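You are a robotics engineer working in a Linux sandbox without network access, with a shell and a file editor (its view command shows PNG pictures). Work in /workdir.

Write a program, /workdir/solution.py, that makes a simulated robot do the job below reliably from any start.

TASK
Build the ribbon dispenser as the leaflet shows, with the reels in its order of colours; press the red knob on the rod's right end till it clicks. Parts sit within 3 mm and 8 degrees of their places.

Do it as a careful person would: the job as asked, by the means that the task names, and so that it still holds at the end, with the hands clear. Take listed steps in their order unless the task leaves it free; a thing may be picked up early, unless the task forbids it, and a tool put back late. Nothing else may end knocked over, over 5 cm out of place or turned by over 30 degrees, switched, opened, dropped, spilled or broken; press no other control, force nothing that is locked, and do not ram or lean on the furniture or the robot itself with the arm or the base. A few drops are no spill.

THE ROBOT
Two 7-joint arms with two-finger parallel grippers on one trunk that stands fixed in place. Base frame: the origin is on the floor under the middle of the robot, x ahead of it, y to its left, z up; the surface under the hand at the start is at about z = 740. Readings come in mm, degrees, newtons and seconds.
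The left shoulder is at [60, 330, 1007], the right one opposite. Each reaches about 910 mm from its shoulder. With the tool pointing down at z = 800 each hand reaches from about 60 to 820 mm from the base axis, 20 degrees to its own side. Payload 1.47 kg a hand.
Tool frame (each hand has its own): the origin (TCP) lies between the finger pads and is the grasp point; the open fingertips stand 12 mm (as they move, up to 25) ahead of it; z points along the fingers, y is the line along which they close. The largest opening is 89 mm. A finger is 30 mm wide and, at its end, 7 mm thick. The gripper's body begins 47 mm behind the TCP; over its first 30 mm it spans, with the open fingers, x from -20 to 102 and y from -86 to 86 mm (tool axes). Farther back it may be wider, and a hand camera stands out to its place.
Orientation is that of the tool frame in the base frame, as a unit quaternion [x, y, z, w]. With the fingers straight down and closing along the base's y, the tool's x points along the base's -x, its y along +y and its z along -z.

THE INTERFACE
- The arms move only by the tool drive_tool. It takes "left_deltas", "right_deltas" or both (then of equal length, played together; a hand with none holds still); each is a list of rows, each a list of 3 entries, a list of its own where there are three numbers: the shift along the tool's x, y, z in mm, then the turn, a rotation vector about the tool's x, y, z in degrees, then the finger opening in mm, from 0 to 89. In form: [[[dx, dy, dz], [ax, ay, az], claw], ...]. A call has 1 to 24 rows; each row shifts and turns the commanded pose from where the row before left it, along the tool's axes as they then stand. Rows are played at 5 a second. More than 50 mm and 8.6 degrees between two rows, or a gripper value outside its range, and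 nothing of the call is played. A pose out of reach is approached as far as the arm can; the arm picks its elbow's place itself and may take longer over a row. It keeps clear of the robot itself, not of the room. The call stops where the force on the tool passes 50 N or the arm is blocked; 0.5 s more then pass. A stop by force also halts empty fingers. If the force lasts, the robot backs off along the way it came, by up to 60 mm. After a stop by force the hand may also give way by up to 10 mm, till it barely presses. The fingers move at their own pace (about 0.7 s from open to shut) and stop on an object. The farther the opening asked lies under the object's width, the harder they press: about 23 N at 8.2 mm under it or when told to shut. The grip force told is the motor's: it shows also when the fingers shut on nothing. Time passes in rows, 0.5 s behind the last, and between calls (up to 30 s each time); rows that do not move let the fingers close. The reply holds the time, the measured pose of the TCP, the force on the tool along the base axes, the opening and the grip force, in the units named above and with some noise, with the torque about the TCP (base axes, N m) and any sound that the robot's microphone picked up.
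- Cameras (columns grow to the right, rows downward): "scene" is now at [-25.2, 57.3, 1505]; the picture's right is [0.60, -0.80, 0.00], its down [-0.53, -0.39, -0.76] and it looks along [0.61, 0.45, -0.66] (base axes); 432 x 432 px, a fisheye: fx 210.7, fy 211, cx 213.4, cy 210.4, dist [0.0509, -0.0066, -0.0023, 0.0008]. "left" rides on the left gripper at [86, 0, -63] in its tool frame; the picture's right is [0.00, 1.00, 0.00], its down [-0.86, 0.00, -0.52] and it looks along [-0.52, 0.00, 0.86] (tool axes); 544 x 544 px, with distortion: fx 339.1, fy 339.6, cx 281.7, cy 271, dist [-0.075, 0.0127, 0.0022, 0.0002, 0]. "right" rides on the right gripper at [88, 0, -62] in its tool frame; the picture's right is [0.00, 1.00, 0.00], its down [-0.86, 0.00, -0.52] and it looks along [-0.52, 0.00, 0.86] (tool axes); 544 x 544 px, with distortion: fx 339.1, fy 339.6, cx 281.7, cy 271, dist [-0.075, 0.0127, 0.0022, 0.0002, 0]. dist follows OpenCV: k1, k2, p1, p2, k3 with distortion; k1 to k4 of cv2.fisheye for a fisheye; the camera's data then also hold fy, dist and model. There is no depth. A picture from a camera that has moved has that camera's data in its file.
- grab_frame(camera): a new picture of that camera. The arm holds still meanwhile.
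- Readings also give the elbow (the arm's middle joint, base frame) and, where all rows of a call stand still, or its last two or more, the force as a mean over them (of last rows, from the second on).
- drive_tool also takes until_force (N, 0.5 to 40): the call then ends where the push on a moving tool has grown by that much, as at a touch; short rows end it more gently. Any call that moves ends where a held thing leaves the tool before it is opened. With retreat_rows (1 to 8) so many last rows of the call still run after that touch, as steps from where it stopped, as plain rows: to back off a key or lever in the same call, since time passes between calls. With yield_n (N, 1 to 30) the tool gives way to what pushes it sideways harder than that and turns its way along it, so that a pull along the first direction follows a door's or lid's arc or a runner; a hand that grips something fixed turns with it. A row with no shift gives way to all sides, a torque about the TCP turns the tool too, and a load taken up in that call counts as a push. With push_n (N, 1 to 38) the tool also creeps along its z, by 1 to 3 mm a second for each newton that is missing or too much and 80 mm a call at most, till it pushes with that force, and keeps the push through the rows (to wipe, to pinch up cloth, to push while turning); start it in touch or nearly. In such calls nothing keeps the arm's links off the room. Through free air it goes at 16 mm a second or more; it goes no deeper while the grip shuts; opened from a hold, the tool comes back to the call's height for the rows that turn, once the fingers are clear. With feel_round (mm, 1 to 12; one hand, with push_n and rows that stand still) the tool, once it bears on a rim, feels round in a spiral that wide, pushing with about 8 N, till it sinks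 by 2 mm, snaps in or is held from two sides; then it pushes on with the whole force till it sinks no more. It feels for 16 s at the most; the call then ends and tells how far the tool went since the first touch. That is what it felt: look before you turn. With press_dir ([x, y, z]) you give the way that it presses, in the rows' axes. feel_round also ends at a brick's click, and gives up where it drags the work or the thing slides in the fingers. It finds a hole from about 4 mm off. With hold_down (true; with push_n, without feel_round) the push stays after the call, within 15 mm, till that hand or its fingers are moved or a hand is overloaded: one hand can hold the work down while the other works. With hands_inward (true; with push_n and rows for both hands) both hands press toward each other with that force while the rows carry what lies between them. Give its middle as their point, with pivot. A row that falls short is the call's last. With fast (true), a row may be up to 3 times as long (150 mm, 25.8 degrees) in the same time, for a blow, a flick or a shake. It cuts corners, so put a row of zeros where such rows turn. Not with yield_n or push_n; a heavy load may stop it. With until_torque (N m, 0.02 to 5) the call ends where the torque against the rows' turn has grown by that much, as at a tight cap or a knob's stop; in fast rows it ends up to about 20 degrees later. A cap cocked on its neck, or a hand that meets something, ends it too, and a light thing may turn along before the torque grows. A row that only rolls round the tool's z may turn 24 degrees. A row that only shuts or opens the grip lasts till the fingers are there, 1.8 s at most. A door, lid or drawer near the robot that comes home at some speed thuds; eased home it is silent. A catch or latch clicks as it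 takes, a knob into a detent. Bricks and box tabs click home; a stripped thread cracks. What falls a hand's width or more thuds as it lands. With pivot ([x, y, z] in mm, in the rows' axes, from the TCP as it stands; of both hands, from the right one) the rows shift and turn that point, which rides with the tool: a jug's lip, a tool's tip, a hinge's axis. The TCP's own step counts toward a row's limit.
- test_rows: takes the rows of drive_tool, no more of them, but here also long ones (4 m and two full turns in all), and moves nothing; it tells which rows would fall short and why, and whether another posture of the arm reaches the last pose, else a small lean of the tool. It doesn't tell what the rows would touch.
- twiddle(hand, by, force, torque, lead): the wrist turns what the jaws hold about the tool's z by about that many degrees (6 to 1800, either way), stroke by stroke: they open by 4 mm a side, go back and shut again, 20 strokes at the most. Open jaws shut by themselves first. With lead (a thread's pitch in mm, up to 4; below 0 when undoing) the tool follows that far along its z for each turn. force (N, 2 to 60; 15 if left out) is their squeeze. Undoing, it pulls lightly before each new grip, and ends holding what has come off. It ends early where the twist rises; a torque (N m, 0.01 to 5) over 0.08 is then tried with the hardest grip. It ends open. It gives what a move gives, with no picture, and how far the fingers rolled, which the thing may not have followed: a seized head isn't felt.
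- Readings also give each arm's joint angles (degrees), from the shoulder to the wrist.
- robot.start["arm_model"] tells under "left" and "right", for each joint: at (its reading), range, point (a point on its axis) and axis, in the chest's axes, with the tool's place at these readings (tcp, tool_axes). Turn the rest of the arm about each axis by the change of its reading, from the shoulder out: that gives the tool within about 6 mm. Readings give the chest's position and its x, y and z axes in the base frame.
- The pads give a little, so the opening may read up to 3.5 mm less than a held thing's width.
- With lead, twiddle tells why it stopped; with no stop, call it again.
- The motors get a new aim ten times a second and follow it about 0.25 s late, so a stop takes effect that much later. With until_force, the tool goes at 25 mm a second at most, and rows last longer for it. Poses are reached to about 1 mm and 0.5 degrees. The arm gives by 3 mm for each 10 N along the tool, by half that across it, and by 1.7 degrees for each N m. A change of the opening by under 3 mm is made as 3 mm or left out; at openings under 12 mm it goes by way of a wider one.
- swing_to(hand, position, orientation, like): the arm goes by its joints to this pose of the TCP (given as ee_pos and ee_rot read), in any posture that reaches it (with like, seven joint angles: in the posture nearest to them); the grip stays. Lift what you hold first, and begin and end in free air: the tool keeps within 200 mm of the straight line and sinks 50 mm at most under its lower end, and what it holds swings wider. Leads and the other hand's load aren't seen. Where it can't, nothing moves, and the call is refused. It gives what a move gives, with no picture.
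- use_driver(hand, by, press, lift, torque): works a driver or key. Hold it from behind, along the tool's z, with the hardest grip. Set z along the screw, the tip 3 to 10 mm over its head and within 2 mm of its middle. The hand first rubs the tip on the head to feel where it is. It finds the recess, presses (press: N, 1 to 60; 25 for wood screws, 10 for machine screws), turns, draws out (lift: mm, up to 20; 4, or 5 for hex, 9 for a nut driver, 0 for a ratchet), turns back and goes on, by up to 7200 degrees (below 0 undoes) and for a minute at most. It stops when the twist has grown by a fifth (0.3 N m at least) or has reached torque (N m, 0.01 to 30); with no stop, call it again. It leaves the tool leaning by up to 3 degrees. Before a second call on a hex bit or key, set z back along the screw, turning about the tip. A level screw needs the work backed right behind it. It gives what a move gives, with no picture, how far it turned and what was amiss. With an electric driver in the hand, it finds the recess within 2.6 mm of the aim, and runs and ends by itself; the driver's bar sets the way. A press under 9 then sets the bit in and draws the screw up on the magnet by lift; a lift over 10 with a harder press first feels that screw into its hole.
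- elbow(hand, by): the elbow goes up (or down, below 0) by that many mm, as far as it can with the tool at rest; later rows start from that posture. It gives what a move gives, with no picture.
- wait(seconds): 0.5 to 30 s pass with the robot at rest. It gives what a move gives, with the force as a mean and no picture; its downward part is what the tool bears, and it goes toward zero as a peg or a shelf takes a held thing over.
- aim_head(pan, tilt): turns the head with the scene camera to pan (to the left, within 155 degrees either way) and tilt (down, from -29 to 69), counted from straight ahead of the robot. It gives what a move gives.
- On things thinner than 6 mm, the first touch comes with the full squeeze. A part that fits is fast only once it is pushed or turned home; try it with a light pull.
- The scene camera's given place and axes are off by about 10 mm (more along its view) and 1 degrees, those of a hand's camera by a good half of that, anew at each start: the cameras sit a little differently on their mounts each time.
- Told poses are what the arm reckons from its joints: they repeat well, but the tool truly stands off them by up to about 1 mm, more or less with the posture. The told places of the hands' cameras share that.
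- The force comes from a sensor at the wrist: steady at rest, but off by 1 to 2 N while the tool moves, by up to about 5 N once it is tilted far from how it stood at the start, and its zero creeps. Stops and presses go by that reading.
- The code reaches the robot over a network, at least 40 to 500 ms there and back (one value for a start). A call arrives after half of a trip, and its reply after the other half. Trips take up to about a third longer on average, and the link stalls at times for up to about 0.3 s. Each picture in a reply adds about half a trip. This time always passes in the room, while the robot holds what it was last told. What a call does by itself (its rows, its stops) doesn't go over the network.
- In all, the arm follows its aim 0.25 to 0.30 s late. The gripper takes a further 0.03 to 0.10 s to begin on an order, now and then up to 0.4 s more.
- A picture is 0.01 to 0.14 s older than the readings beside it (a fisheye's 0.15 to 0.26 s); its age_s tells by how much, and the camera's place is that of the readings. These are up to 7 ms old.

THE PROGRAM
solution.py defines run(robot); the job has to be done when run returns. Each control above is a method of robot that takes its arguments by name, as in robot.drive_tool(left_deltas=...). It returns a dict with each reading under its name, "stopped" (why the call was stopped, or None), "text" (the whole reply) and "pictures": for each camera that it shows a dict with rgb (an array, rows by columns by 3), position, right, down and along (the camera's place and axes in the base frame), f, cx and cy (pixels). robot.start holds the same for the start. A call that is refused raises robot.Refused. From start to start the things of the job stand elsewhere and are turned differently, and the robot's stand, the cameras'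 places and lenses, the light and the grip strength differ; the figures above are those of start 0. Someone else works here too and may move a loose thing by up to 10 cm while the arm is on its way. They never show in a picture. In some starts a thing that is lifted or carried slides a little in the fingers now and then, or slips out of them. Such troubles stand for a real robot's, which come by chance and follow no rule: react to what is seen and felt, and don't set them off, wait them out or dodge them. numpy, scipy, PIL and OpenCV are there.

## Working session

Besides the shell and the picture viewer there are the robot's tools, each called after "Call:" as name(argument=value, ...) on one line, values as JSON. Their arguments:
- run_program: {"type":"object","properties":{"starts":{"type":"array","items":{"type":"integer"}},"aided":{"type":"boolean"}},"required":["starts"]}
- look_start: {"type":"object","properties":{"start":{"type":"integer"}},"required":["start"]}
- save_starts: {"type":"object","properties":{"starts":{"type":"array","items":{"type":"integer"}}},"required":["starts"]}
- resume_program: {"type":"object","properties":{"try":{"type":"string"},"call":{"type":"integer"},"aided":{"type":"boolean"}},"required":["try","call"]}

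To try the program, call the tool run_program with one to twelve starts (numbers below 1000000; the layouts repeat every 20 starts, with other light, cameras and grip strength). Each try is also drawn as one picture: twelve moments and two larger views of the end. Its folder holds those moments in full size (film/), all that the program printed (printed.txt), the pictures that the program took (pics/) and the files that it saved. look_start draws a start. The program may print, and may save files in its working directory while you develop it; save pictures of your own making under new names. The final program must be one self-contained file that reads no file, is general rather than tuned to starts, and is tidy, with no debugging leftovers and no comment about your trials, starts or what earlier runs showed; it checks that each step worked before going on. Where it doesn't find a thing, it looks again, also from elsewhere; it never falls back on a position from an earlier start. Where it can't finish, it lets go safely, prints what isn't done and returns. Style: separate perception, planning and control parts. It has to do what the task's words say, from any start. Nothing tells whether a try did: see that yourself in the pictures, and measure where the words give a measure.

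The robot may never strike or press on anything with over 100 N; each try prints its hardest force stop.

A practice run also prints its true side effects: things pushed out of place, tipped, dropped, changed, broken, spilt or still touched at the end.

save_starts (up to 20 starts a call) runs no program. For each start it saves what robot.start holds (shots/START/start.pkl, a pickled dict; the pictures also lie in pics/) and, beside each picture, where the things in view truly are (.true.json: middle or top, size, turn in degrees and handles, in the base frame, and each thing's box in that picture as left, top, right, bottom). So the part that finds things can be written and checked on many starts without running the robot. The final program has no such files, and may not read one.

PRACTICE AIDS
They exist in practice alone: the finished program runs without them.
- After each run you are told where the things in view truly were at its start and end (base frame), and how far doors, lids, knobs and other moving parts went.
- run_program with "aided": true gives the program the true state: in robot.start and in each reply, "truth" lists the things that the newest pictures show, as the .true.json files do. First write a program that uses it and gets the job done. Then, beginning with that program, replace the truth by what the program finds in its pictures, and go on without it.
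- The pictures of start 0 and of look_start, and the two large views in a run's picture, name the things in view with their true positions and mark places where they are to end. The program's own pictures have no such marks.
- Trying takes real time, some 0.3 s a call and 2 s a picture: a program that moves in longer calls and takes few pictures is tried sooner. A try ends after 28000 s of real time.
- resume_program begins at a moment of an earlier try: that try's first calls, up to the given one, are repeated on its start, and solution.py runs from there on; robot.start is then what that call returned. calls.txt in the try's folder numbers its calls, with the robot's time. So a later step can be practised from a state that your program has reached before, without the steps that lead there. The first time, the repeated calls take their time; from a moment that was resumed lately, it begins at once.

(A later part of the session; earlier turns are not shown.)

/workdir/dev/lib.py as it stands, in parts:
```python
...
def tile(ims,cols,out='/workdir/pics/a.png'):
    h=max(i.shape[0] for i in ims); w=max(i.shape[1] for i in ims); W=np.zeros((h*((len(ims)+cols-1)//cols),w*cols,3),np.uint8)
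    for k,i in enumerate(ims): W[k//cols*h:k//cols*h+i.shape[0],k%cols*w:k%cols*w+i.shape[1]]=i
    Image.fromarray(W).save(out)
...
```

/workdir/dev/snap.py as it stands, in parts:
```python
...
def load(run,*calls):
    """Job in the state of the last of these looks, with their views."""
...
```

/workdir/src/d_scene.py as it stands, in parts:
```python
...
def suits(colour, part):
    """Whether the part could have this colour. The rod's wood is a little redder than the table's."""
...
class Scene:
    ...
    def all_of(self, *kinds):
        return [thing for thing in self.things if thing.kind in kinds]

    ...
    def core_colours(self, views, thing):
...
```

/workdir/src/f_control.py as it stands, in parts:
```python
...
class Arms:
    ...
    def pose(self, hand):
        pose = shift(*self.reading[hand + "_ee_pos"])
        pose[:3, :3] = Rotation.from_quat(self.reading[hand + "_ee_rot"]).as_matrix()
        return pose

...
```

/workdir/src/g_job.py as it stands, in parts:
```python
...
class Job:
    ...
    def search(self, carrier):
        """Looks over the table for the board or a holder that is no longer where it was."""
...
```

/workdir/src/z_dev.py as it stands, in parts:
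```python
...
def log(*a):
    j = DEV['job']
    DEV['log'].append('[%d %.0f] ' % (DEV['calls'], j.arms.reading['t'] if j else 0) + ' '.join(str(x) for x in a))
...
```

```bash
cd /workdir; sed -n '/^\[313 /,/^\[385 /p' runs/025_start58/log.txt | cut -c1-230; sed -n '/^\[10[0-9] /,/^\[158 /p' runs/025_start63/log.txt | grep -v "  [rl] " | cut -c1-200
```

```text
[313 546] follow [310, 301] reel holder True [557.8 229.3 739.4] yaw 3.3 moved [ 0.02  0.85 -0.02] agree 0.83 slack [-0.27  0.1  -0.1   0.   -0.04 -0.01] [0. 0. 0. 0. 0. 0.]
[313 546] seek [301, 305, 310, 313] reel green True [597.2  68.8 750.4] x [-0.   -0.01 -1.  ] z [-0.08 -1.    0.01] agree 0.87 truth [597.  69. 751.]
[313 546] == fetch reel real 885 cpu 89
[313 546] grasp right reel rescue cost 4.5 tilt 0 w 56 70 hold [-22.  -0.   0. -69. -69.  69.]
[313 546] grasp right reel rescue cost 4.5 tilt 0 w 56 70 hold [-22.  -0.   0. -69. -69.  69.]
[315 576]   r 7  p [598.1  70.3 842.2] e [ 0.8  0.8  0.2 -0.2  0.2 -0.1] F [ 0.87  0.76 -0.47] w 88.8 
[316 576] sees [316] reel True [-0.81 -0.45 -0.7   0.03  0.34 -0.04] agree 0.89
[317 579]   r 7 {'until_force': 4.0} p [596.8  69.4 786. ] e [-0.  -0.2 -0.6  0.1  0.2 -0.1] F [ 0.4  0.6 -0.3] w 70.0 
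[318 579] sees [318] reel True [-0.36 -0.39 -0.41 -0.18  0.48 -0.11] agree 0.75
[319 581]   r 3 {'until_force': 4.0} p [597.2  68.8 775.7] e [ 0.3 -0.4  0.4  0.3 -0.3  0.2] F [ 0.4  0.9 -0.4] w 70.0 
[320 581] sees [320] reel True [-0.33 -0.3  -0.43 -0.08  0.19 -0.09] agree 0.71
[321 582]   r 2 {'until_force': 10} p [596.9  69.7 772.3] e [-0.1  0.4 -0.   0.1  0.2 -0.4] F [ 0.5  0.8 -0.5] w 70.0 
[322 584]   r 2 {'until_force': 4.0} p [596.4  69.5 772.2] e [-0.6  0.2 -0.1 -0.  -0.3  0.1] F [ 0.4  0.9 -0.3] w 70.0 
[323 585]   r 3  p [597.   69.  772.1] e [ 0.4 -0.4 -0.1 -0.  -0.1  0. ] F [ 0.41  0.85 -0.27] w 55.5 
[324 588]   r 10  p [597.   68.9 780. ] e [ 0.1 -0.2 -0.1 -0.  -0.   0. ] F [ 0.28  0.6  -0.63] w 55.5 
[325 590]   r 10  p [597.1  69.2 793.5] e [ 0.1  0.2 -0.5 -0.  -0.   0. ] F [ 0.35  0.87 -0.62] w 55.5 
[326 592]   r 3  p [596.9  69.2 809.5] e [-0.2  0.1 -0.2 -0.  -0.   0. ] F [ 0.2  0.6 -0.3] w 55.5 
[326 592] == hand_on reel real 963 cpu 112
[327 593]   l 2  p [370.2 420.2 979.3] e [ 0.2  0.2 -0.1 -0.1 -0.2  0. ] F [ 0.5 -0.6  0.1] w 88.8 
[327 593] route right short 0.4650164990912877
[328 596]   l 2  p [370.1 420.3 979.3] e [ 0.1  0.3 -0.1 -0.1 -0.2 -0. ] F [ 0.9 -0.3 -0.1] w 88.8 
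[329 598] route right short 0.4650164990912877
[331 610]   r 45  p [430.6 -18.9 941.9] e [ 0.6 -1.2  0.1  0.  -0.5  0. ] F [-0.36  2.37 -0.56] w 55.5 
[334 618]   l 34  p [430.6  64.5 976.6] e [ 0.6 -0.7  1.5 -0.1 -0.1 -0.2] F [ 0.77 -0.73  0.05] w 88.8 
[337 622]   l 3  p [431.   64.3 975.3] e [ 0.5  0.2 -0.3 -0.  -0.2  0.2] F [ 0.73 -0.44  0.1 ] w 88.8 
[339 622] swung [ 0.6  0.   0.   0.  -2.   0. ]
[339 622] sees [338, 339] reel True [-0.43 -0.04  0.1   0.5   0.13 -2.11] agree 0.90
[340 624]   l 4 {'until_force': 4.0} p [429.8  44.2 961.6] e [-0.6  0.7  0.5  0.1  0.2 -0.3] F [ 0.7 -0.9 -0.1] w 70.0 
[342 624] sees [341, 342] reel True [-0.43 -0.04  0.1   0.57  0.14 -2.11] agree 0.90
[343 628]   l 6 {'until_force': 4.0} p [430.4   8.4 937.5] e [ 0.2 -0.8  0.3 -0.1 -0.   0.1] F [ 1.  -0.6  0. ] w 70.0 
[345 628] sees [344, 345] reel True [-0.39  0.01  0.1   1.15  0.12 -2.08] agree 0.91
[346 629]   l 2 {'until_force': 10} p [430.4   7.4 934.9] e [ 0.2  0.6 -0.6  0.1 -0.1  0.2] F [ 0.9 -0.6 -0.5] w 70.0 
[347 630]   l 2 {'until_force': 10} p [430.5   7.3 935.3] e [ 0.3  0.5 -0.2  0.1 -0.1  0.2] F [ 0.7 -0.1  0.3] w 70.0 
[348 632]   l 2 {'until_force': 10} p [430.3   6.1 935.6] e [ 0.1 -0.7  0.1  0.1  0.2 -0. ] F [ 0.4 -0.8 -0.1] w 70.0 
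[349 632]   l 2 {'until_force': 10} p [430.3   7.4 935.8] e [ 0.1  0.6  0.3 -0.1  0.2 -0.3] F [ 0.8 -0.5  0.1] w 70.0 
[350 634]   l 2 {'until_force': 4.0} p [430.    6.4 935.4] e [-0.2 -0.4 -0.1  0.2 -0.3  0.2] F [ 1.3 -0.5 -0.4] w 70.0 
[351 635]   l 3  p [430.    6.5 935.5] e [-0.1 -0.   0.1 -0.2 -0.1 -0. ] F [ 1.02 -0.39  0.04] w 55.5 
[352 637]   r 3  p [430.9 -18.8 942.1] e [ 0.5 -0.3  0.2  0.1 -0.1 -0.1] F [-0.6   2.51 -0.21] w 65.5 
[353 639]   r 7  p [431.  -67.8 976.1] e [-0.2  0.1 -0.3  0.1  0.1  0. ] F [-1.   2.4 -0.1] w 65.5 
[354 642]   r 15  p [ 369.4 -419.4  980.1] e [-0.6  0.6  0.7 -0.  -0.1 -0.1] F [ 0.6  0.8 -0.7] w 65.5 
[357 650]   l 34  p [525.5 -29.1 869. ] e [-12.1   4.4   7.6  -1.8   7.8 -19.4] F [ 0.8 -0.3 -0.3] w 55.5 STOP the pose is out of reach
[358 651]   l 3  p [527.  -27.  878.6] e [  1.5   2.1 -20.4  -0.    0.2  -0.2] F [ 0.7 -0.7 -0.2] w 55.5 STOP the pose is out of reach
[360 654]   r 2  p [ 369.7 -419.7  978.8] e [-0.3  0.3 -0.6 -0.2 -0.1 -0.2] F [ 0.4  0.9 -0.2] w 65.5 
[361 655]   l 6  p [526.9 -27.2 878.7] e [-10.7   6.3  17.3  -1.8   8.  -19.6] F [ 0.8 -0.6 -0.1] w 55.5 STOP the pose is out of reach
[362 655]   l 3  p [527.5 -26.1 886.8] e [  0.6   1.1 -21.9  -0.1  -0.1   0. ] F [ 0.6 -0.4 -0.3] w 55.5 STOP the pose is out of reach
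[364 662]   l 21  p [369.6 420.4 977.8] e [-0.4  0.4 -1.6 -0.1  0.1  0.2] F [ 0.5 -0.7 -0.8] w 55.5 
[368 671]   l 30  p [539.  -32.9 862. ] e [ 1.4  0.6  0.6 -0.1  0.4 -0.2] F [ 0.87 -0.86 -0.7 ] w 55.2 
[369 673]   l 5 {'until_force': 4.0} p [538.1 -33.2 844.3] e [ 0.5  0.3  0.9 -0.1  0.  -0.2] F [ 0.7 -0.3  0.2] w 55.2 
[372 683]   r 36  p [325.5 -38.  976.2] e [ 2.   0.1 -0.5  0.2 -0.1  0.3] F [ 0.51  1.56 -0.67] w 88.5 
[374 683] follow [373, 374] board True [526.6  -0.2 739.4] yaw -87.9 moved [ 0.6   1.2  -0.08] agree 0.71 slack [-0.27 -0.06 -0.03  0.03 -0.05 -0.02] [ 0.29  0.21  0.97 -0.01 -0.03  0.02]
[374 683] gauge [373, 374] reel True [-0.71 -0.04 -1.22 -0.   -4.26  0.06] agree 0.34 0.81
[375 685]   l 2 {'until_force': 4.0} p [539.2 -32.7 845.5] e [ 0.3 -0.1 -0.3  0.4 -0.3 -0. ] F [ 0.7 -0.4  0.1] w 55.2 
[376 690]   l 18 {'until_force': 4.0} p [539.  -32.5 795.1] e [ 0.1 -0.3  3.3  0.   0.2  0. ] F [ 0.6 -0.7  0.5] w 55.2 STOP stopped in row 18 (left hand): the force on the tool changed by as muc
[377 690] follow [377] board True [526.   -0.2 739.4] yaw -88.1 moved [-0.01 -0.67 -0.18] agree 0.68 slack [-0.11 -0.   -0.18 -0.02 -0.01  0.01]
[378 692]   l 3  p [539.  -32.5 795.1] e [ 0.  -0.1  0.   0.   0.1  0. ] F [ 0.62 -0.49  0.03] w 66.0 
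[379 694]   l 6  p [539.6 -45.9 843.5] e [ 0.2 -0.   0.2  0.   0.   0. ] F [ 0.4 -0.7  0. ] w 66.0 
[380 694] follow [380] board True [526.2  -0.1 739.4] yaw -88.0 moved [-0.07  0.26  0.07] agree 0.69 slack [-0.15 -0.   -0.24 -0.01 -0.03  0.  ]
[380 694] sees [380] reel True [-0.07 -0.02  0.02  0.   -0.09  0.02] agree 0.55
[380 694] == fetch reel real 1092 cpu 122
[380 694] grasp left reel direct cost 6.7 tilt 0 w 56 70 hold [-0.  0. 10.  0.  0.  0.]
[380 694] grasp left reel direct cost 6.7 tilt 0 w 56 70 hold [-0.  0. 10.  0.  0.  0.]
[382 706]   l 16  p [503.  226.2 856.4] e [-0.7 -0.  -0.6 -0.1 -0.  -0.1] F [ 0.6  -0.31  0.05] w 88.8 
[383 706] follow [383] reel holder True [558.2 228.8 739.4] yaw 3.3 moved [ 0.39 -0.51  0.01] agree 0.82 slack [-0.   -0.    0.19 -0.    0.03  0.  ]
[383 706] sees [383] reel True [-0.09 -0.02  0.21 -0.   -0.08 -0.07] agree 0.82
[384 708]   l 4 {'until_force': 4.0} p [503.7 225.8 830. ] e [-0.4  0.1 -0.  -0.1 -0.1 -0. ] F [ 0.1 -0.6  0.2] w 70.0 
[385 708] follow [385] reel holder True [558.4 228.7 739.4] yaw 3.3 moved [ 0.2  -0.18 -0.  ] agree 0.81 slack [-0.   -0.    0.09 -0.    0.03  0.  ]
[101 192] follow [101] board True [503.4 120.3 740. ] yaw -90.0 moved [0.02 0.18 0.21] agree 0.75 slack [ 0.17 -0.    0.27  0.04 -0.05 -0.03]
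[101 192] sees [101] cheek True [-0.05  0.11  0.1  -0.09  0.74 -0.39] agree 0.77
[101 192] == fetch divider real 283 cpu 37
[101 192] grasp right divider direct cost 2.0 tilt 0 w 6 24 hold [ -0.   0.  47.   0.   0. -90.]
[101 192] grasp right divider direct cost 2.0 tilt 0 w 6 24 hold [ -0.   0.  47.   0.   0. -90.]
[104 197] follow [104] plate holder True [ 466.2 -119.4  740. ] yaw 161.6 moved [-0.46 -0.33  0.02] agree 0.72 slack [-0.   -0.   -0.11  0.01 -0.04 -0.  ]
[104 197] sees [104] divider True [ 0.55 -0.09 -0.02  0.05  0.43  0.35] agree 0.85
[106 200] follow [106] plate holder True [ 466.1 -119.5  740. ] yaw 161.6 moved [ 0.13  0.06 -0.04] agree 0.82 slack [-0.    0.   -0.31 -0.   -0.03 -0.  ]
[106 200] sees [106] divider True [ 0.38 -0.12 -0.01  0.07  0.5   1.6 ] agree 0.76
[108 203] follow [108] plate holder True [ 466.  -119.7  740. ] yaw 161.5 moved [-0.02  0.21 -0.11] agree 0.83 slack [-0.    0.   -0.08  0.02 -0.02 -0.  ]
[108 203] sees [108] divider False [ 0.66 -0.02  0.04 -0.    0.86  1.08] agree 0.25
[109 205] grasp right divider direct cost 2.1 tilt 1 w 6 24 hold [ -0.   0.  47.   0.   0. -90.]
[112 207] follow [112] plate holder True [ 466.1 -119.5  740. ] yaw 161.6 moved [ 0.01 -0.14  0.13] agree 0.85 slack [-0.    0.   -0.13  0.01 -0.06 -0.  ]
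[112 207] sees [112] divider True [ 0.5   0.06  0.04 -0.05  0.67  0.45] agree 0.85
[114 210] follow [114] plate holder True [ 466.  -119.4  740. ] yaw 161.7 moved [ 0.12 -0.1   0.08] agree 0.83 slack [ 0.    0.   -0.46 -0.02 -0.04 -0.  ]
[114 210] sees [114] divider True [ 0.48 -0.14 -0.01  0.08  0.45  0.9 ] agree 0.76
[116 213] follow [116] plate holder True [ 465.8 -119.5  740. ] yaw 161.6 moved [ 0.1   0.13 -0.05] agree 0.82 slack [ 0.    0.   -0.32  0.   -0.04 -0.  ]
[116 213] sees [116] divider False [ 0.8  -0.1  -0.02  0.06  0.36  1.06] agree 0.23
[128 234] follow [127, 128] board True [502.8 119.4 740. ] yaw -90.0 moved [ 0.87 -0.62  0.03] agree 0.83 slack [-0.05 -0.35  0.25  0.09 -0.14 -0.08] [-0.27  0.28 -0.33 -0.03  0.01  0.06]
[128 234] gauge [127, 128] divider True [-0.05 -1.29  0.43  0.06 -0.05  0.11] agree 0.57 0.78
[131 241] follow [131] board True [502.7 119.8 740. ] yaw -90.0 moved [-0.37 -0.08 -0.02] agree 0.81 slack [ 0.05 -0.    0.08  0.04 -0.08 -0.02]
[134 245] follow [134] board True [502.8 119.7 740. ] yaw -89.9 moved [0.07 0.09 0.06] agree 0.80 slack [ 0.08 -0.    0.12  0.05 -0.11 -0.03]
[134 245] sees [134] divider True [ 0.02 -0.14 -0.   -0.02 -0.38 -0.08] agree 0.77
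[134 245] == fetch divider real 394 cpu 41
[134 245] grasp right divider direct cost 1.9 tilt 0 w 6 24 hold [ -0.   0.  47.   0.   0. -90.]
[134 245] grasp right divider direct cost 1.9 tilt 0 w 6 24 hold [ -0.   0.  47.   0.   0. -90.]
[137 251] follow [137] plate holder True [ 467.5 -120.2  740. ] yaw 162.1 moved [-1.75  0.14  0.42] agree 0.82 slack [-0.   -0.   -0.4   0.06 -0.08 -0.  ]
[137 251] sees [137] divider True [ 0.16 -0.03  0.01  0.01  0.14 -0.05] agree 0.82
[139 254] follow [139] plate holder True [ 467.3 -120.1  740. ] yaw 162.0 moved [ 0.13 -0.03 -0.06] agree 0.80 slack [-0.    0.   -0.3   0.04 -0.07 -0.  ]
[139 254] sees [139] divider True [ 0.16 -0.03  0.02  0.01 -0.15  0.35] agree 0.76
[141 257] follow [141] plate holder True [ 467.4 -120.2  740. ] yaw 162.0 moved [-0.05  0.09  0.01] agree 0.85 slack [-0.   -0.   -0.36  0.04 -0.02 -0.  ]
[141 257] sees [141] divider False [ 0.3  -0.02  0.04  0.01 -0.13  0.31] agree 0.68
[142 259] grasp right divider direct cost 1.8 tilt 0 w 6 24 hold [ -0.   0.  47.   0.   0. -90.]
[145 261] follow [145] plate holder True [ 467.4 -119.9  740. ] yaw 162.1 moved [ 0.06 -0.24  0.06] agree 0.73 slack [-0.    0.   -0.34  0.05 -0.11 -0.  ]
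[145 261] sees [145] divider True [ 0.11 -0.09 -0.01  0.05  0.23 -0.16] agree 0.76
[147 264] follow [147] plate holder True [ 467.3 -120.   740. ] yaw 162.0 moved [ 0.11  0.05 -0.06] agree 0.84 slack [-0.    0.   -0.32  0.05 -0.07 -0.  ]
[147 264] sees [147] divider True [ 0.15 -0.06  0.03  0.03  0.11 -0.13] agree 0.80
[149 267] follow [149] plate holder True [ 467.3 -120.   740. ] yaw 162.0 moved [-0.08 -0.   -0.05] agree 0.84 slack [ 0.   -0.    0.11  0.02 -0.04 -0.  ]
[149 267] sees [149] divider False [ 0.23  0.01  0.02 -0.01 -0.08  0.26] agree 0.70
[161 288] follow [160, 161] board True [502.8 119.1 740. ] yaw -89.8 moved [ 0.62 -0.01  0.11] agree 0.80 slack [-0.14 -0.43  0.4   0.12 -0.06  0.01] [ 0.31 -0.42 -0.36  0.09 -0.02  0.  ]
[161 288] gauge [160, 161] divider True [-0.04  1.39  0.55 -0.43 -0.08  0.04] agree 0.76 0.62
[168 302] follow [168] board True [502.3 119.8 740. ] yaw -89.9 moved [-0.72 -0.45 -0.06] agree 0.80 slack [ 0.13  0.    0.28  0.01 -0.02 -0.01]
[171 306] follow [171] board True [502.5 119.8 740. ] yaw -89.8 moved [0.02 0.17 0.12] agree 0.82 slack [ 0.13  0.    0.3   0.02 -0.04 -0.01]
[171 306] sees [171] divider True [-0.03  0.28  0.05 -0.19  0.49 -0.14] agree 0.83
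[171 306] == fetch divider real 586 cpu 45
[171 306] grasp right divider direct cost 1.5 tilt 0 w 6 24 hold [ -0.   0.  47.   0.   0. -90.]
[171 306] grasp right divider direct cost 1.5 tilt 0 w 6 24 hold [ -0.   0.  47.   0.   0. -90.]
[174 312] follow [174] plate holder True [ 467.  -120.1  740. ] yaw 161.8 moved [ 0.27  0.18 -0.18] agree 0.89 slack [-0.   -0.    0.    0.06 -0.02 -0.  ]
[174 312] sees [174] divider True [ 0.04  0.06 -0.05 -0.05  0.04  0.02] agree 0.85
[176 315] follow [176] plate holder True [ 467.1 -120.1  740. ] yaw 161.9 moved [-0.03 -0.02  0.15] agree 0.85 slack [-0.   -0.   -0.33  0.06 -0.07  0.  ]
[176 315] sees [176] divider True [-0.03 -0.06 -0.    0.02 -0.12 -0.37] agree 0.59
[178 318] follow [178] plate holder True [ 467.4 -119.8  740. ] yaw 161.8 moved [-0.27 -0.37 -0.11] agree 0.80 slack [ 0.   -0.   -0.27  0.01  0.06 -0.  ]
[178 318] sees [178] divider True [ 0.12 -0.02 -0.01 -0.01 -0.19 -0.22] agree 0.62
[191 340] follow [190, 191] board True [501.9 119.2 740. ] yaw -89.9 moved [ 0.55 -0.6  -0.1 ] agree 0.79 slack [-0.   -0.31  0.29  0.12 -0.06  0.02] [ 0.25 -0.23 -0.16  0.09 -0.04 -0.03]
[191 340] gauge [190, 191] divider True [-0.04  1.61 -0.03 -0.59  0.    0.04] agree 0.74 0.64
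[194 347] follow [194] board True [502.4 119.8 740. ] yaw -89.9 moved [-0.58  0.46 -0.01] agree 0.77 slack [ 0.07  0.    0.16  0.01 -0.02 -0.  ]
[197 352] follow [197] board True [502.4 119.7 740. ] yaw -89.8 moved [0.13 0.09 0.07] agree 0.77 slack [ 0.05  0.    0.11  0.02 -0.05 -0.01]
[197 352] sees [197] divider True [-0.05  0.22 -0.04 -0.03  0.28 -0.36] agree 0.81
[197 352] == fetch divider real 646 cpu 49
[197 352] grasp right divider direct cost 1.5 tilt 0 w 6 24 hold [ -0.   0.  47.   0.   0. -90.]
[197 352] grasp right divider direct cost 1.5 tilt 0 w 6 24 hold [ -0.   0.  47.   0.   0. -90.]
[200 357] follow [200] plate holder True [ 467.1 -120.2  740. ] yaw 161.6 moved [ 0.15  0.48 -0.17] agree 0.91 slack [-0.    0.   -0.15  0.02 -0.01 -0.  ]
[200 357] sees [200] divider True [-0.13 -0.03  0.01  0.02 -0.65  0.85] agree 0.83
[202 360] follow [202] plate holder True [ 467.  -120.1  740. ] yaw 161.8 moved [ 0.12 -0.05  0.15] agree 0.84 slack [ 0.    0.   -0.49 -0.   -0.03 -0.  ]
[202 360] sees [202] divider True [-0.29 -0.03  0.    0.   -0.88  0.1 ] agree 0.57
[204 363] follow [204] plate holder True [ 468.3 -120.5  740. ] yaw 161.7 moved [-1.29 -0.03 -0.11] agree 0.76 slack [-0.    0.   -0.09  0.02  0.06  0.  ]
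[204 363] sees [204] divider True [-0.08 -0.01  0.02  0.01  0.05 -0.57] agree 0.45
[217 385] follow [216, 217] board True [501.5 119.1 740. ] yaw -89.8 moved [ 0.53 -0.95 -0.  ] agree 0.76 slack [ 0.05 -0.45  0.33  0.13 -0.06 -0.01] [ 0.39 -0.24 -0.28  0.08  0.01  0.02]
[217 385] gauge [216, 217] divider True [-0.02  2.06  0.69  0.05 -0.03  0.03] agree 0.74 0.59
[220 392] follow [220] board True [501.8 119.5 740. ] yaw -89.9 moved [-0.38  0.35 -0.11] agree 0.73 slack [ 0.09  0.    0.21  0.03 -0.03 -0.01]
< truncated lines 137-140 >
...left reel direct cost 4.8 tilt 0 w 56 70 hold [-0.  0.  5.  0.  0.  0.]
[223 396] grasp left reel direct cost 4.8 tilt 0 w 56 70 hold [-0.  0.  5.  0.  0.  0.]
[226 407] follow [226] reel holder True [490.4 289.8 740. ] yaw 17.2 moved [ 1.06 -0.82  0.05] agree 0.83 slack [ 0.   -0.    0.39  0.   -0.05 -0.  ]
[226 407] sees [226] reel True [ 0.32  0.05  0.25  0.   -0.27  0.01] agree 0.89
[228 410] follow [228] reel holder True [490.4 289.9 740. ] yaw 17.1 moved [ 0.05  0.06 -0.13] agree 0.88 slack [-0.    0.    0.48  0.   -0.   -0.  ]
[228 410] sees [228] reel True [ 0.17  0.06  0.26  0.   -0.13  0.04] agree 0.87
[230 413] follow [230] reel holder True [490.4 290.1 740. ] yaw 17.2 moved [0.04 0.23 0.09] agree 0.88 slack [-0.   -0.    0.55 -0.    0.01  0.  ]
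[230 413] sees [230] reel True [ 0.08 -0.04  0.28  0.   -0.24  0.16] agree 0.80
[243 446] follow [242, 243] board True [501.9 118.9 740. ] yaw -89.9 moved [0.67 0.09 0.1 ] agree 0.75 slack [-0.11  0.16 -0.51 -0.03 -0.07  0.01] [ 0.11 -0.3   0.31 -0.01 -0.04 -0.02]
[243 446] gauge [242, 243] reel True [ 0.29 -0.02 -0.02  0.    0.1  -0.03] agree 0.58 0.89
[246 454] follow [246] board True [502.  118.7 740. ] yaw -89.8 moved [0.21 0.19 0.09] agree 0.66 slack [-0.18 -0.   -0.29  0.03 -0.07 -0.02]
[249 458] follow [249] board True [502.1 118.8 740. ] yaw -89.8 moved [-0.09  0.09  0.02] agree 0.65 slack [-0.22 -0.   -0.36  0.02 -0.08 -0.01]
[249 458] sees [249] reel True [ 0.66  0.25 -0.3  -0.    0.86 -0.4 ] agree 0.37
[249 458] == fetch reel real 771 cpu 62
[249 458] grasp left reel direct cost 4.3 tilt 0 w 56 70 hold [-0.  0.  5.  0.  0.  0.]
[249 458] grasp left reel direct cost 4.3 tilt 0 w 56 70 hold [-0.  0.  5.  0.  0.  0.]
[253 474] follow [253] reel holder True [490.7 289.8 740. ] yaw 17.2 moved [ 0.16 -0.41 -0.03] agree 0.85 slack [-0.    0.    0.31  0.   -0.01 -0.  ]
[253 474] sees [253] reel True [ 0.02  0.08  0.15  0.   -0.29 -0.03] agree 0.88
[255 477] follow [255] reel holder True [490.8 290.  740. ] yaw 17.2 moved [0.17 0.19 0.02] agree 0.87 slack [-0.    0.    0.44  0.   -0.02  0.  ]
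[255 477] sees [255] reel True [ 0.05  0.09  0.21 -0.   -0.31  0.01] agree 0.85
[257 480] follow [257] reel holder True [490.5 289.9 740. ] yaw 17.2 moved [-0.29 -0.06 -0.01] agree 0.89 slack [-0.    0.    0.24  0.01  0.03 -0.  ]
[257 480] sees [257] reel True [ 0.05  0.06  0.2  -0.   -0.11  0.01] agree 0.83
[270 507] follow [269, 270] board True [501.6 119.  740. ] yaw -90.0 moved [-0.14 -0.49 -0.19] agree 0.71 slack [ 0.03 -0.03 -0.22 -0.01 -0.06  0.09] [-0.06 -0.13  0.65 -0.05 -0.05 -0.07]
[270 507] gauge [269, 270] reel True [-0.19 -0.03  0.32 -0.    0.16  0.09] agree 0.25 0.92
[273 514] follow [273] board True [502.2 119.  740. ] yaw -89.7 moved [-0.05  0.6   0.22] agree 0.68 slack [-0.16 -0.   -0.26  0.   -0.09 -0.  ]
[276 519] follow [276] board True [502.3 119.1 740. ] yaw -89.7 moved [-0.1   0.02  0.06] agree 0.65 slack [-0.18 -0.   -0.29 -0.   -0.1   0.  ]
[276 519] sees [276] reel True [ 0.25  0.27 -0.21 -0.    0.06  0.19] agree 0.38
[276 519] == fetch reel real 834 cpu 70
[276 519] grasp left reel direct cost 4.6 tilt 0 w 56 70 hold [-0.  0.  5.  0.  0.  0.]
[276 519] grasp left reel direct cost 4.6 tilt 0 w 56 70 hold [-0.  0.  5.  0.  0.  0.]
[279 529] follow [279] reel holder True [490.5 289.5 740. ] yaw 17.2 moved [-0.13 -0.37  0.06] agree 0.89 slack [ 0.   -0.    0.51  0.   -0.01 -0.  ]
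[279 529] sees [279] reel True [ 0.13  0.04  0.27  0.   -0.21 -0.02] agree 0.92
[281 532] follow [281] reel holder True [490.5 289.5 740. ] yaw 17.2 moved [ 0.03 -0.02  0.  ] agree 0.88 slack [-0.   -0.    0.2   0.   -0.02 -0.  ]
[281 532] sees [281] reel True [ 0.28  0.05  0.21 -0.   -0.29 -0.  ] agree 0.87
[283 535] follow [283] reel holder True [490.1 289.4 740. ] yaw 17.3 moved [-0.43  0.1   0.09] agree 0.82 slack [-0.    0.    0.22  0.01  0.    0.  ]
[283 535] sees [283] reel True [ 0.65  0.07  0.23  0.   -0.25 -0.02] agree 0.87
[295 557] follow [294, 295] board True [501.4 118.6 740. ] yaw -89.9 moved [ 0.5  -0.85 -0.24] agree 0.74 slack [-0.04  0.15 -0.31 -0.03 -0.08  0.07] [ 0.11 -0.16  0.68  0.   -0.04 -0.07]
[295 557] gauge [294, 295] reel True [-0.08 -0.02 -0.24 -0.    0.18  0.04] agree 0.31 0.91
[298 564] follow [298] board True [501.6 118.3 740. ] yaw -89.8 moved [0.31 0.17 0.16] agree 0.69 slack [-0.2  -0.   -0.32  0.   -0.09 -0.  ]
[301 569] follow [301] board True [501.8 118.4 740. ] yaw -89.7 moved [-0.1   0.24  0.07] agree 0.65 slack [-0.26 -0.   -0.42  0.   -0.13 -0.  ]
[301 569] sees [301] reel True [ 0.36  0.39 -0.3  -0.    0.29  0.25] agree 0.41
[301 569] == fetch reel real 892 cpu 79
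[301 569] grasp left reel direct cost 4.5 tilt 0 w 56 70 hold [-0.  0.  5.  0.  0.  0.]
[301 569] grasp left reel direct cost 4.5 tilt 0 w 56 70 hold [-0.  0.  5.  0.  0.  0.]
[304 579] follow [304] reel holder True [490.8 289.7 740. ] yaw 17.2 moved [ 0.73  0.04 -0.12] agree 0.83 slack [-0.   -0.    0.18  0.   -0.01 -0.  ]
[304 579] sees [304] reel True [-0.04  0.06  0.17 -0.   -0.3  -0.05] agree 0.84
[306 581] follow [306] reel holder True [490.9 289.5 740. ] yaw 17.1 moved [-0.   -0.21 -0.13] agree 0.87 slack [ 0.   -0.   -0.    0.01  0.01  0.  ]
[306 581] sees [306] reel True [ 0.01  0.11  0.13 -0.   -0.17 -0.02] agree 0.87
[308 585] follow [308] reel holder True [490.7 289.5 740. ] yaw 17.2 moved [-0.13  0.1   0.11] agree 0.86 slack [-0.   -0.    0.39  0.01  0.02  0.  ]
[308 585] sees [308] reel True [ 0.09  0.11  0.33  0.   -0.18  0.04] agree 0.82
[320 607] follow [319, 320] board True [501.7 119.1 740. ] yaw -90.0 moved [-0.74 -0.1  -0.3 ] agree 0.66 slack [-0.07  0.03 -0.21 -0.04 -0.05  0.02] [-0.03  0.06  0.7  -0.01 -0.01 -0.  ]
[320 607] gauge [319, 320] reel True [-0.08  0.03  0.39 -0.    0.15  0.04] agree 0.00 0.87
[323 614] follow [323] board True [501.9 119.  740. ] yaw -90.0 moved [ 0.07  0.19 -0.02] agree 0.58 slack [-0.14  0.   -0.22 -0.03 -0.07  0.02]
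[326 618] follow [326] board True [502.1 119.1 740. ] yaw -89.9 moved [-0.06  0.2   0.12] agree 0.59 slack [-0.19  0.   -0.3  -0.03 -0.09  0.02]
[326 618] sees [326] reel True [-0.17 -0.25 -0.18 -0.   -0.   -0.02] agree 0.50
[326 618] == fetch reel real 958 cpu 87
[326 618] grasp left reel direct cost 5.9 tilt 0 w 56 70 hold [-0.  0.  5.  0.  0.  0.]
[326 618] grasp left reel direct cost 5.9 tilt 0 w 56 70 hold [-0.  0.  5.  0.  0.  0.]
[329 632] follow [329] reel holder True [491.9 289.4 740. ] yaw 17.1 moved [ 1.09 -0.49 -0.06] agree 0.87 slack [-0.   -0.    0.32 -0.    0.   -0.  ]
[329 632] sees [329] reel True [-0.82  0.09  0.18 -0.   -0.29 -0.07] agree 0.85
[331 634] follow [331] reel holder True [491.1 289.6 740. ] yaw 17.2 moved [-0.65  0.38  0.04] agree 0.90 slack [ 0.    0.   -0.05  0.01  0.01  0.  ]
[331 634] sees [331] reel True [-0.5   0.07  0.06 -0.   -0.22 -0.03] agree 0.87
[333 638] follow [333] reel holder True [490.6 289.4 740. ] yaw 17.2 moved [-0.6   0.04  0.01] agree 0.86 slack [ 0.    0.    0.01  0.    0.02 -0.  ]
[333 638] sees [333] reel True [ 0.02  0.09  0.17 -0.   -0.09  0.04] agree 0.82
[345 659] follow [344, 345] board True [501.9 119.3 740. ] yaw -90.0 moved [-0.2  -0.22 -0.08] agree 0.71 slack [-0.14  0.27 -0.49 -0.12 -0.08  0.06] [-0.26  0.32  0.63 -0.03 -0.07 -0.01]
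[345 659] gauge [344, 345] reel True [ 0.48  0.01  0.23 -0.    0.36 -0.05] agree 0.41 0.87
[348 666] follow [348] board True [502.  118.4 740. ] yaw -89.9 moved [0.89 0.08 0.1 ] agree 0.64 slack [-0.25  0.   -0.39 -0.05 -0.11  0.03]
[351 671] follow [351] board True [502.1 118.5 740. ] yaw -89.9 moved [-0.06  0.12  0.03] agree 0.64 slack [-0.28 -0.   -0.44 -0.04 -0.12  0.03]
[351 671] sees [351] reel True [ 0.4  -0.19 -0.23  0.   -0.07 -0.02] agree 0.62
[351 671] == inspect real 1026 cpu 99
[362 697] follow [357, 362] board True [501.6 119.1 740. ] yaw -89.8 moved [-0.63 -0.47  0.06] agree 0.70 slack [-0.28 -0.06 -0.03  0.03 -0.06  0.01] [0. 0. 0. 0. 0. 0.]
[362 697] == fetch rod real 1049 cpu 102
[362 697] grasp left rod direct cost 8.5 tilt 0 w 22 36 hold [-97.   0.   5.   0.   0.   0.]
[362 697] grasp left rod direct cost 8.5 tilt 0 w 22 36 hold [-97.   0.   5.   0.   0.   0.]
[365 709] follow [365] rod holder True [357.5  89.7 740. ] yaw -102.1 moved [-0.09  1.74 -0.04] agree 0.73 slack [-0.   -0.   -0.25  0.01 -0.1   0.  ]
[365 709] sees [365] rod True [-1.34  0.23  0.14  0.    0.16  0.08] agree 0.82
[367 712] follow [367] rod holder True [357.2  89.7 740. ] yaw -102.2 moved [ 0.12 -0.25 -0.07] agree 0.76 slack [-0.   -0.    0.18 -0.01  0.01 -0.  ]
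[367 712] sees [367] rod True [-1.21  0.25  0.15 -0.    0.06  0.12] agree 0.85
[369 715] follow [369] rod holder True [356.7  89.4 740. ] yaw -102.1 moved [ 0.38 -0.38  0.09] agree 0.69 slack [ 0.    0.    0.08 -0.   -0.   -0.  ]
[369 715] sees [369] rod True [-1.57  0.3   0.13  0.    0.1  -0.04] agree 0.68
[381 741] follow [380, 381] board True [502.3 118.3 740. ] yaw -90.0 moved [ 0.77  0.66 -0.21] agree 0.75 slack [-0.2  -0.   -0.45  0.03 -0.09 -0.01] [0. 0. 0. 0. 0. 0.]
[381 741] gauge [380, 381] rod True [ 0.52  0.23  0.23 -0.   -0.01  0.12] agree 0.59 0.53
[389 750] follow [389] board True [502.3 118.6 740. ] yaw -90.0 moved [ 0.01 -0.1   0.03] agree 0.69 slack [-0.22 -0.   -0.62 -0.02 -0.15  0.01]
[391 753] follow [391] board True [502.7 118.7 740. ] yaw -90.0 moved [-0.11  0.48  0.04] agree 0.69 slack [-0.13 -0.   -0.37 -0.   -0.12  0.  ]
[393 756] follow [393] board True [502.8 118.7 740. ] yaw -90.0 moved [ 0.02  0.03 -0.02] agree 0.69 slack [-0.13 -0.   -0.37 -0.01 -0.12  0.  ]
[395 759] follow [395] board True [502.7 118.7 740. ] yaw -90.0 moved [-0.   -0.02 -0.  ] agree 0.70 slack [-0.13 -0.   -0.37 -0.01 -0.12  0.  ]
[397 762] follow [397] board True [502.7 118.7 740. ] yaw -90.0 moved [-0.   -0.04  0.03] agree 0.71 slack [-0.12 -0.   -0.35 -0.   -0.12  0.  ]
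[399 766] follow [399] board True [502.6 118.7 740. ] yaw -90.0 moved [-0.03 -0.06  0.01] agree 0.71 slack [-0.11 -0.   -0.33  0.01 -0.11 -0.  ]
[401 769] follow [401] board True [502.7 118.6 740. ] yaw -90.0 moved [ 0.1   0.09 -0.03] agree 0.72 slack [-0.12 -0.   -0.36 -0.   -0.12  0.  ]
[405 775] follow [405] board True [502.8 118.7 740. ] yaw -90.0 moved [-0.12  0.04  0.  ] agree 0.70 slack [-0.14 -0.   -0.41  0.   -0.12 -0.  ]
[405 775] sees [405] rod True [ 0.13 -0.12 -0.17  0.   -0.24  0.17] agree 0.47
[405 775] == fetch knob real 1141 cpu 111
[405 775] grasp right knob direct cost 20.8 tilt 0 w 22 29 hold [ 8.  0. 16.  0.  0.  0.]
[405 775] grasp right knob direct cost 20.8 tilt 0 w 22 29 hold [ 8.  0. 16.  0.  0.  0.]
[408 784] follow [408] rod holder True [357.1  89.5 740. ] yaw -102.2 moved [-0.18  0.33 -0.13] agree 0.64 slack [ 0.    0.   -0.49  0.   -0.01 -0.  ]
[408 784] sees [408] knob True [-0.14  0.07 -0.04 -0.   -0.46 -0.19] agree 0.66
[408 784] bore 408 [ 1. -0.  0.]
[410 788] follow [410] rod holder True [357.3  90.  740. ] yaw -102.2 moved [-0.53  0.12  0.01] agree 0.63 slack [-0.    0.   -0.13 -0.   -0.02 -0.  ]
[410 788] sees [410] knob True [ 0.12 -0.05  0.07  0.   -0.57  0.19] agree 0.77
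[412 790] follow [412] rod holder True [357.6  90.2 740. ] yaw -102.4 moved [-0.32  0.21 -0.2 ] agree 0.67 slack [ 0.    0.    0.05  0.01 -0.01 -0.  ]
[412 790] sees [412] knob True [ 0.41 -0.31  0.03  0.   -0.38  0.42] agree 0.70
[425 814] follow [424, 425] board True [501.5 119.7 740. ] yaw -90.1 moved [-1.03 -1.3  -0.1 ] agree 0.76 slack [-0.14 -0.37  0.59  0.01 -0.06  0.02] [ 0.51  0.24 -0.26  0.09 -0.01  0.03]
[425 814] gauge [424, 425] knob True [-0.01 -0.01  0.18 -0.   -0.23 -0.26] agree 0.44 0.68
[443 857]   both 10 [512.5 233.5 793.9] [-0.86  8.23  1.53] [512.9   2.6 792.9] [-0.91 -8.61  2.26] None snaps 0
[444 859]   both 15 [512.6 233.6 793.8] [-1.57 13.92  2.51] [513.7   2.7 792.9] [ -2.38 -14.6    3.93] None snaps 0
[445 861]   both 20 [512.9 233.  793.9] [-2.06 19.04  3.3 ] [514.1   3.5 793.4] [ -3.43 -18.9    5.52] None snaps 1
[446 864]   both None [511.7 241.2 794. ] [-0.3  0.1  0.2] [511.9  -5.1 793.7] [ 0.4 -0.3  0.2] None snaps 1
[453 879] follow [453] board True [502.3 118.6 740. ] yaw -89.8 moved [1.09 1.02 0.28] agree 0.67 slack [-0.03 -0.   -0.45 -0.02 -0.02  0.  ]
[453 879] sees [453] knob True [ 0.13 -0.65 -0.46 -0.    0.57 -0.23] agree 0.63
[453 879] == fetch bar real 1257 cpu 123
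[453 879] grasp left bar direct cost 22.1 tilt 0 w 8 22 hold [-0.  0. 20.  0.  0.  0.]
[453 879] grasp right bar direct cost 8.2 tilt 0 w 8 22 hold [-0.  0. 20.  0.  0.  0.]
[453 879] grasp right bar direct cost 8.2 tilt 0 w 8 22 hold [-0.  0. 20.  0.  0.  0.]
[456 885] follow [456] rod holder True [357.5  90.1 740. ] yaw -102.2 moved [ 0.19 -0.07  0.2 ] agree 0.70 slack [ 0.    0.   -0.56 -0.03 -0.01 -0.  ]
[456 885] sees [456] bar True [ 0.32 -0.28 -0.18  0.    0.05 -0.18] agree 0.62
[458 889] follow [458] rod holder True [357.5  90.3 740. ] yaw -102.0 moved [-0.22 -0.06  0.23] agree 0.73 slack [-0.   -0.   -0.99 -0.06  0.07 -0.  ]
[458 889] sees [458] bar True [ 0.52 -0.33 -0.14  0.   -0.01 -0.37] agree 0.56
[460 892] follow [460] rod holder True [357.5  90.1 740. ] yaw -102.0 moved [ 0.2   0.03 -0.01] agree 0.66 slack [-0.   -0.   -0.88 -0.06  0.07 -0.  ]
[460 892] sees [460] bar True [ 0.49 -0.51  0.08  0.    0.01 -0.17] agree 0.58
[467 907] grasp right bar direct cost 8.2 tilt 0 w 8 22 hold [-0.  0. 20.  0.  0.  0.]
[470 909] follow [470] rod holder True [357.8  89.6 740. ] yaw -102.3 moved [ 0.42  0.43 -0.33] agree 0.71 slack [ 0.    0.   -0.51 -0.02 -0.   -0.  ]
[470 909] sees [470] bar True [-0.72 -0.14 -0.19 -0.    0.04  0.13] agree 0.65
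[472 913] follow [472] rod holder True [357.5  89.4 740. ] yaw -102.3 moved [ 0.21 -0.25  0.05] agree 0.70 slack [ 0.    0.   -0.93 -0.07  0.07 -0.  ]
[472 913] sees [472] bar True [-0.98 -0.21 -0.18  0.    0.01 -0.04] agree 0.53
[474 915] follow [474] rod holder True [357.5  89.  740. ] yaw -102.3 moved [0.4  0.04 0.04] agree 0.66 slack [-0.   -0.   -0.84 -0.06  0.06 -0.  ]
[474 915] sees [474] bar True [-1.3  -0.28 -0.08  0.   -0.12  0.06] agree 0.61
[486 936] follow [485, 486] board True [503.2 119.2 740. ] yaw -89.9 moved [-0.62  0.91 -0.06] agree 0.80 slack [-0.05 -0.5  -0.01  0.11 -0.08  0.03] [ 0.25  0.37  0.23 -0.01  0.03  0.02]
[486 936] gauge [485, 486] bar True [ 0.21  0.11 -0.58  0.    0.58  0.08] agree 0.50 0.50
[489 944] follow [489] board True [503.8 119.9 740. ] yaw -89.9 moved [-0.7   0.58 -0.02] agree 0.81 slack [-0.08 -0.   -0.13 -0.01 -0.04  0.01]
[492 949] follow [492] board True [504.6 119.8 740. ] yaw -90.1 moved [ 0.08  0.79 -0.2 ] agree 0.83 slack [-0.1  -0.   -0.16 -0.02 -0.05  0.01]
[492 949] sees [492] bar True [-0.46 -0.37 -0.12  0.   -0.02  0.15] agree 0.69
[492 949] == inspect real 1338 cpu 129
[502 974] follow [498, 502] board True [503.3 118.9 740. ] yaw -90.1 moved [ 0.93 -1.3   0.05] agree 0.69 slack [-0.09 -0.07 -0.33  0.04 -0.02 -0.01] [0. 0. 0. 0. 0. 0.]
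[502 974] == leave real 1359 cpu 131
[504 981] end real 1362 cpu 131
```

```bash
cd /workdir; sed -n '/^\[461 /,/^\[467 /p' runs/025_start63/log.txt | cut -c1-200; cat > /tmp/a.py <<'E'
exec(open('/workdir/dev/snap.py').read())
ims=[]
for c in (108,141,106):
    J,v=load('025_start63',c); S=J.scene
    tool=J.arms.pose('right')[:3,3]
    p=min(S.all_of('divider'),key=lambda t:np.linalg.norm(t.pose()[:3,3]-tool))
    col=S.core_colours(v,p); print(c,len(col),np.percentile(col,[10,50,90],axis=0).round(2).tolist(),suits(col,p).mean())
    ims+= [v[0].rgb[::-1,::-1],v[0].balanced[::-1,::-1]]
tile(ims[::2]+ims[1::2],3)
E
OMP_NUM_THREADS=1 python3 /tmp/a.py
```

```text
[461 894]   r 2 {'until_force': 4.0} p [324.8  96.1 784.3] e [-0.8 -0.3 -0.   0.  -0.   0.3] F [ 0.1 -0.5  0.4] w 21.5 
[462 895]   r 3  p [324.9  96.2 784.4] e [-0.1  0.   0.1  0.  -0.   0.1] F [ 0.15 -0.42  0.33] w 7.5 
[463 898]   r 10  p [325.1  96.3 792. ] e [ 0.2  0.1 -0.4  0.  -0.   0. ] F [ 0.49 -0.45 -0.2 ] w 7.5 
[464 901]   r 10  p [325.4  96.4 806. ] e [ 0.3  0.1 -0.1  0.  -0.   0. ] F [ 0.29 -0.63 -0.33] w 7.5 
[465 904]   r 9  p [325.3  96.4 784.4] e [ 0.3  0.2  0.1  0.  -0.   0.1] F [ 0.5 -0.1  0.6] w 7.5 
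[466 905]   r 3  p [325.3  96.5 784.4] e [ 0.1  0.2  0.   0.  -0.   0. ] F [ 0.34 -0.27  0.38] w 21.5 
[467 907]   r 3  p [325.5  96.2 834.1] e [ 0.2 -0.3 -0.3  0.  -0.   0.1] F [ 0.3 -0.5  0.1] w 21.5 
108 235 [[30.57, 0.3, 0.41], [31.76, 0.32, 0.62], [33.46, 0.33, 0.64]] 0.08085106382978724
141 235 [[30.64, 0.31, 0.36], [31.91, 0.32, 0.57], [33.71, 0.33, 0.59]] 0.06382978723404255
106 235 [[31.39, 0.24, 0.42], [33.06, 0.31, 0.6], [35.29, 0.33, 0.65]] 0.40425531914893614
```

View /workdir/pics/a.png

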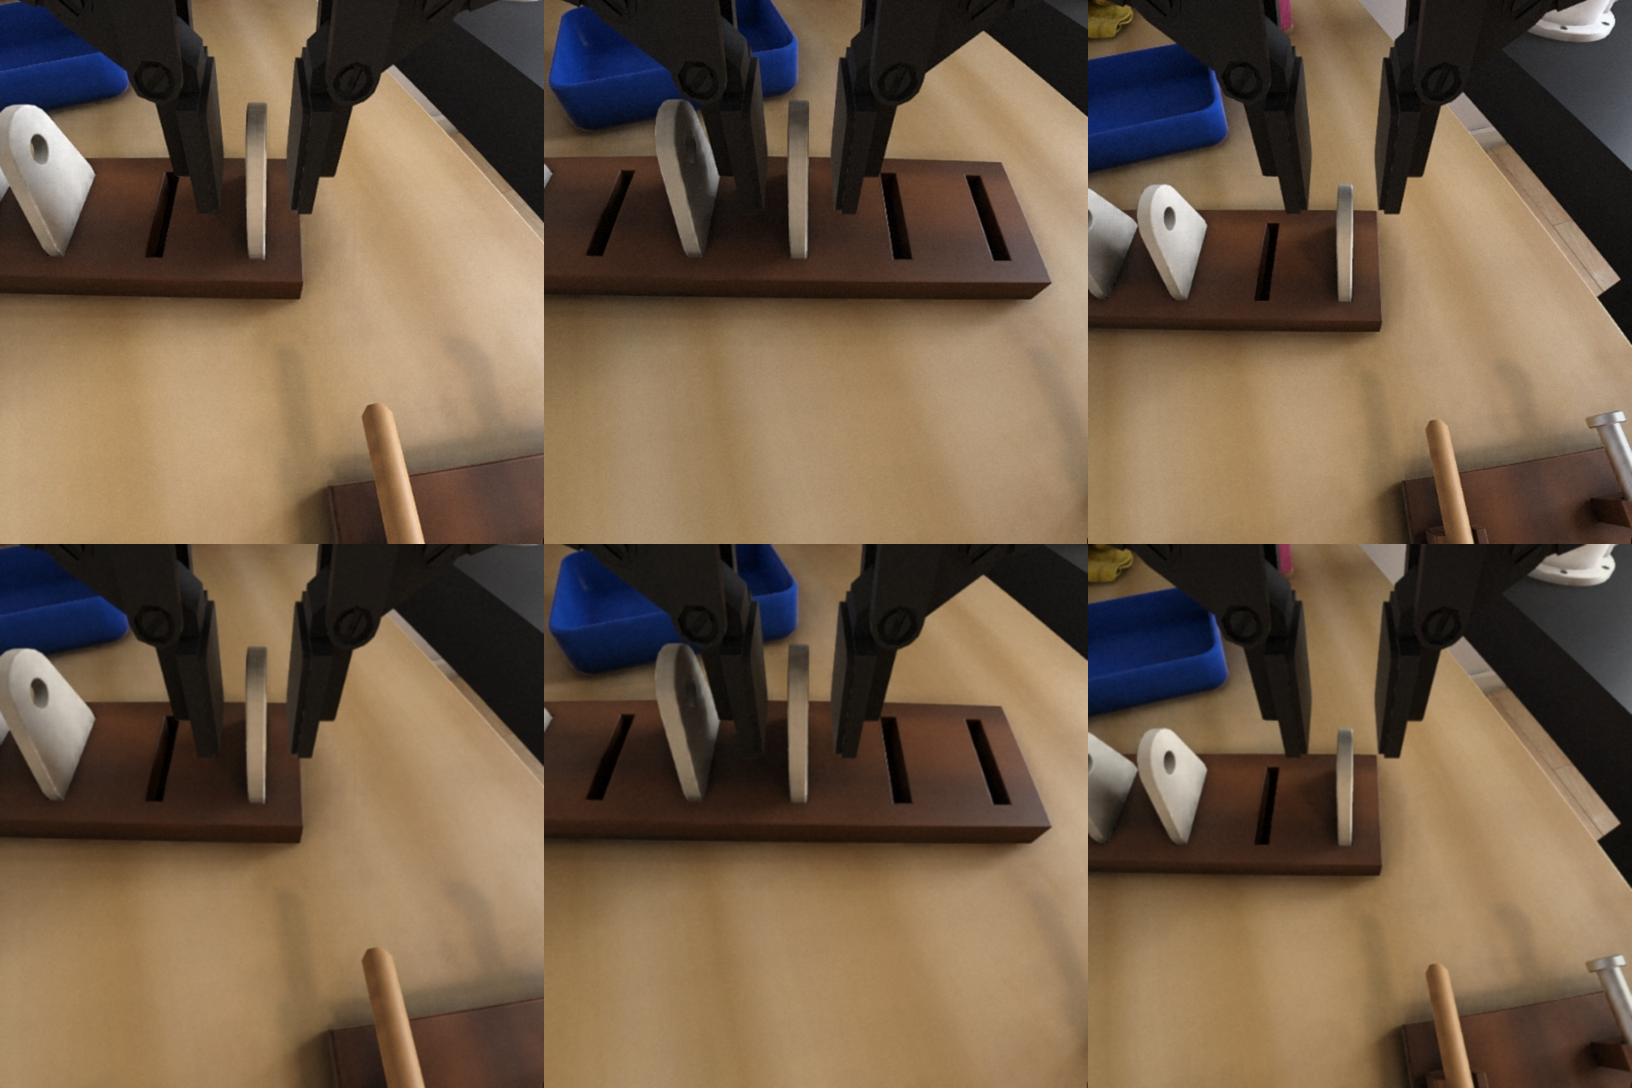

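```bash
cd /workdir; cat > /tmp/a.py <<'E'
import re,glob,collections,numpy as np
R=collections.defaultdict(list)
for f in sorted(glob.glob('runs/0[12][0-9]*/log.txt')):
    if int(f[5:8])<17: continue
    L=open(f).read().split('\n'); kind='board'
    P=[]
    for l in L:
        m=re.search(r'== fetch (\w+)',l)
        if m: kind=m[1]
        m=re.match(r'\[\d+ \d+\]   ([lr]) (\d+) .*F \[([^\]]+)\] w ([\d.]+)',l)
        if m: P.append((kind,m[1],int(m[2]),float(m[3].split()[2]),float(m[4]),'until' in l))
    for a,b,c,d in zip(P,P[1:],P[2:],P[3:]):
        if a[5] and b[2]==3 and b[4]<a[4]-3 and c[2]==10 and not c[5]:
            R[a[0]].append(c[3]-a[3])
            if d[2]==10: R[a[0]].append(d[3]-a[3])
for k,v in R.items(): print(k,len(v),np.percentile(v,[0,1,5,25,50,75,100]).round(2), np.sort(v)[:8].round(2))
E
python3 /tmp/a.py
```

```text
board 394 [-1.98 -1.87 -1.78 -0.47 -0.27 -0.14  0.58] [-1.98 -1.97 -1.93 -1.91 -1.87 -1.87 -1.86 -1.86]
cheek 184 [-0.78 -0.57 -0.46 -0.3  -0.21 -0.12  0.46] [-0.78 -0.57 -0.57 -0.56 -0.52 -0.51 -0.5  -0.47]
divider 332 [-0.84 -0.59 -0.48 -0.31 -0.17 -0.07  0.46] [-0.84 -0.75 -0.62 -0.59 -0.58 -0.58 -0.56 -0.56]
reel 284 [-1.11 -0.73 -0.56 -0.41 -0.29 -0.17  0.32] [-1.11 -1.09 -0.75 -0.72 -0.72 -0.69 -0.65 -0.63]
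rod 52 [-0.63 -0.63 -0.58 -0.38 -0.19 -0.12  0.14] [-0.63 -0.63 -0.6  -0.56 -0.53 -0.48 -0.46 -0.46]
knob 122 [-0.55 -0.51 -0.45 -0.26 -0.15 -0.03  0.56] [-0.55 -0.52 -0.49 -0.49 -0.48 -0.48 -0.45 -0.43]
bar 50 [-0.77 -0.75 -0.62 -0.47 -0.35 -0.18  0.03] [-0.77 -0.73 -0.64 -0.6  -0.59 -0.59 -0.56 -0.53]
```

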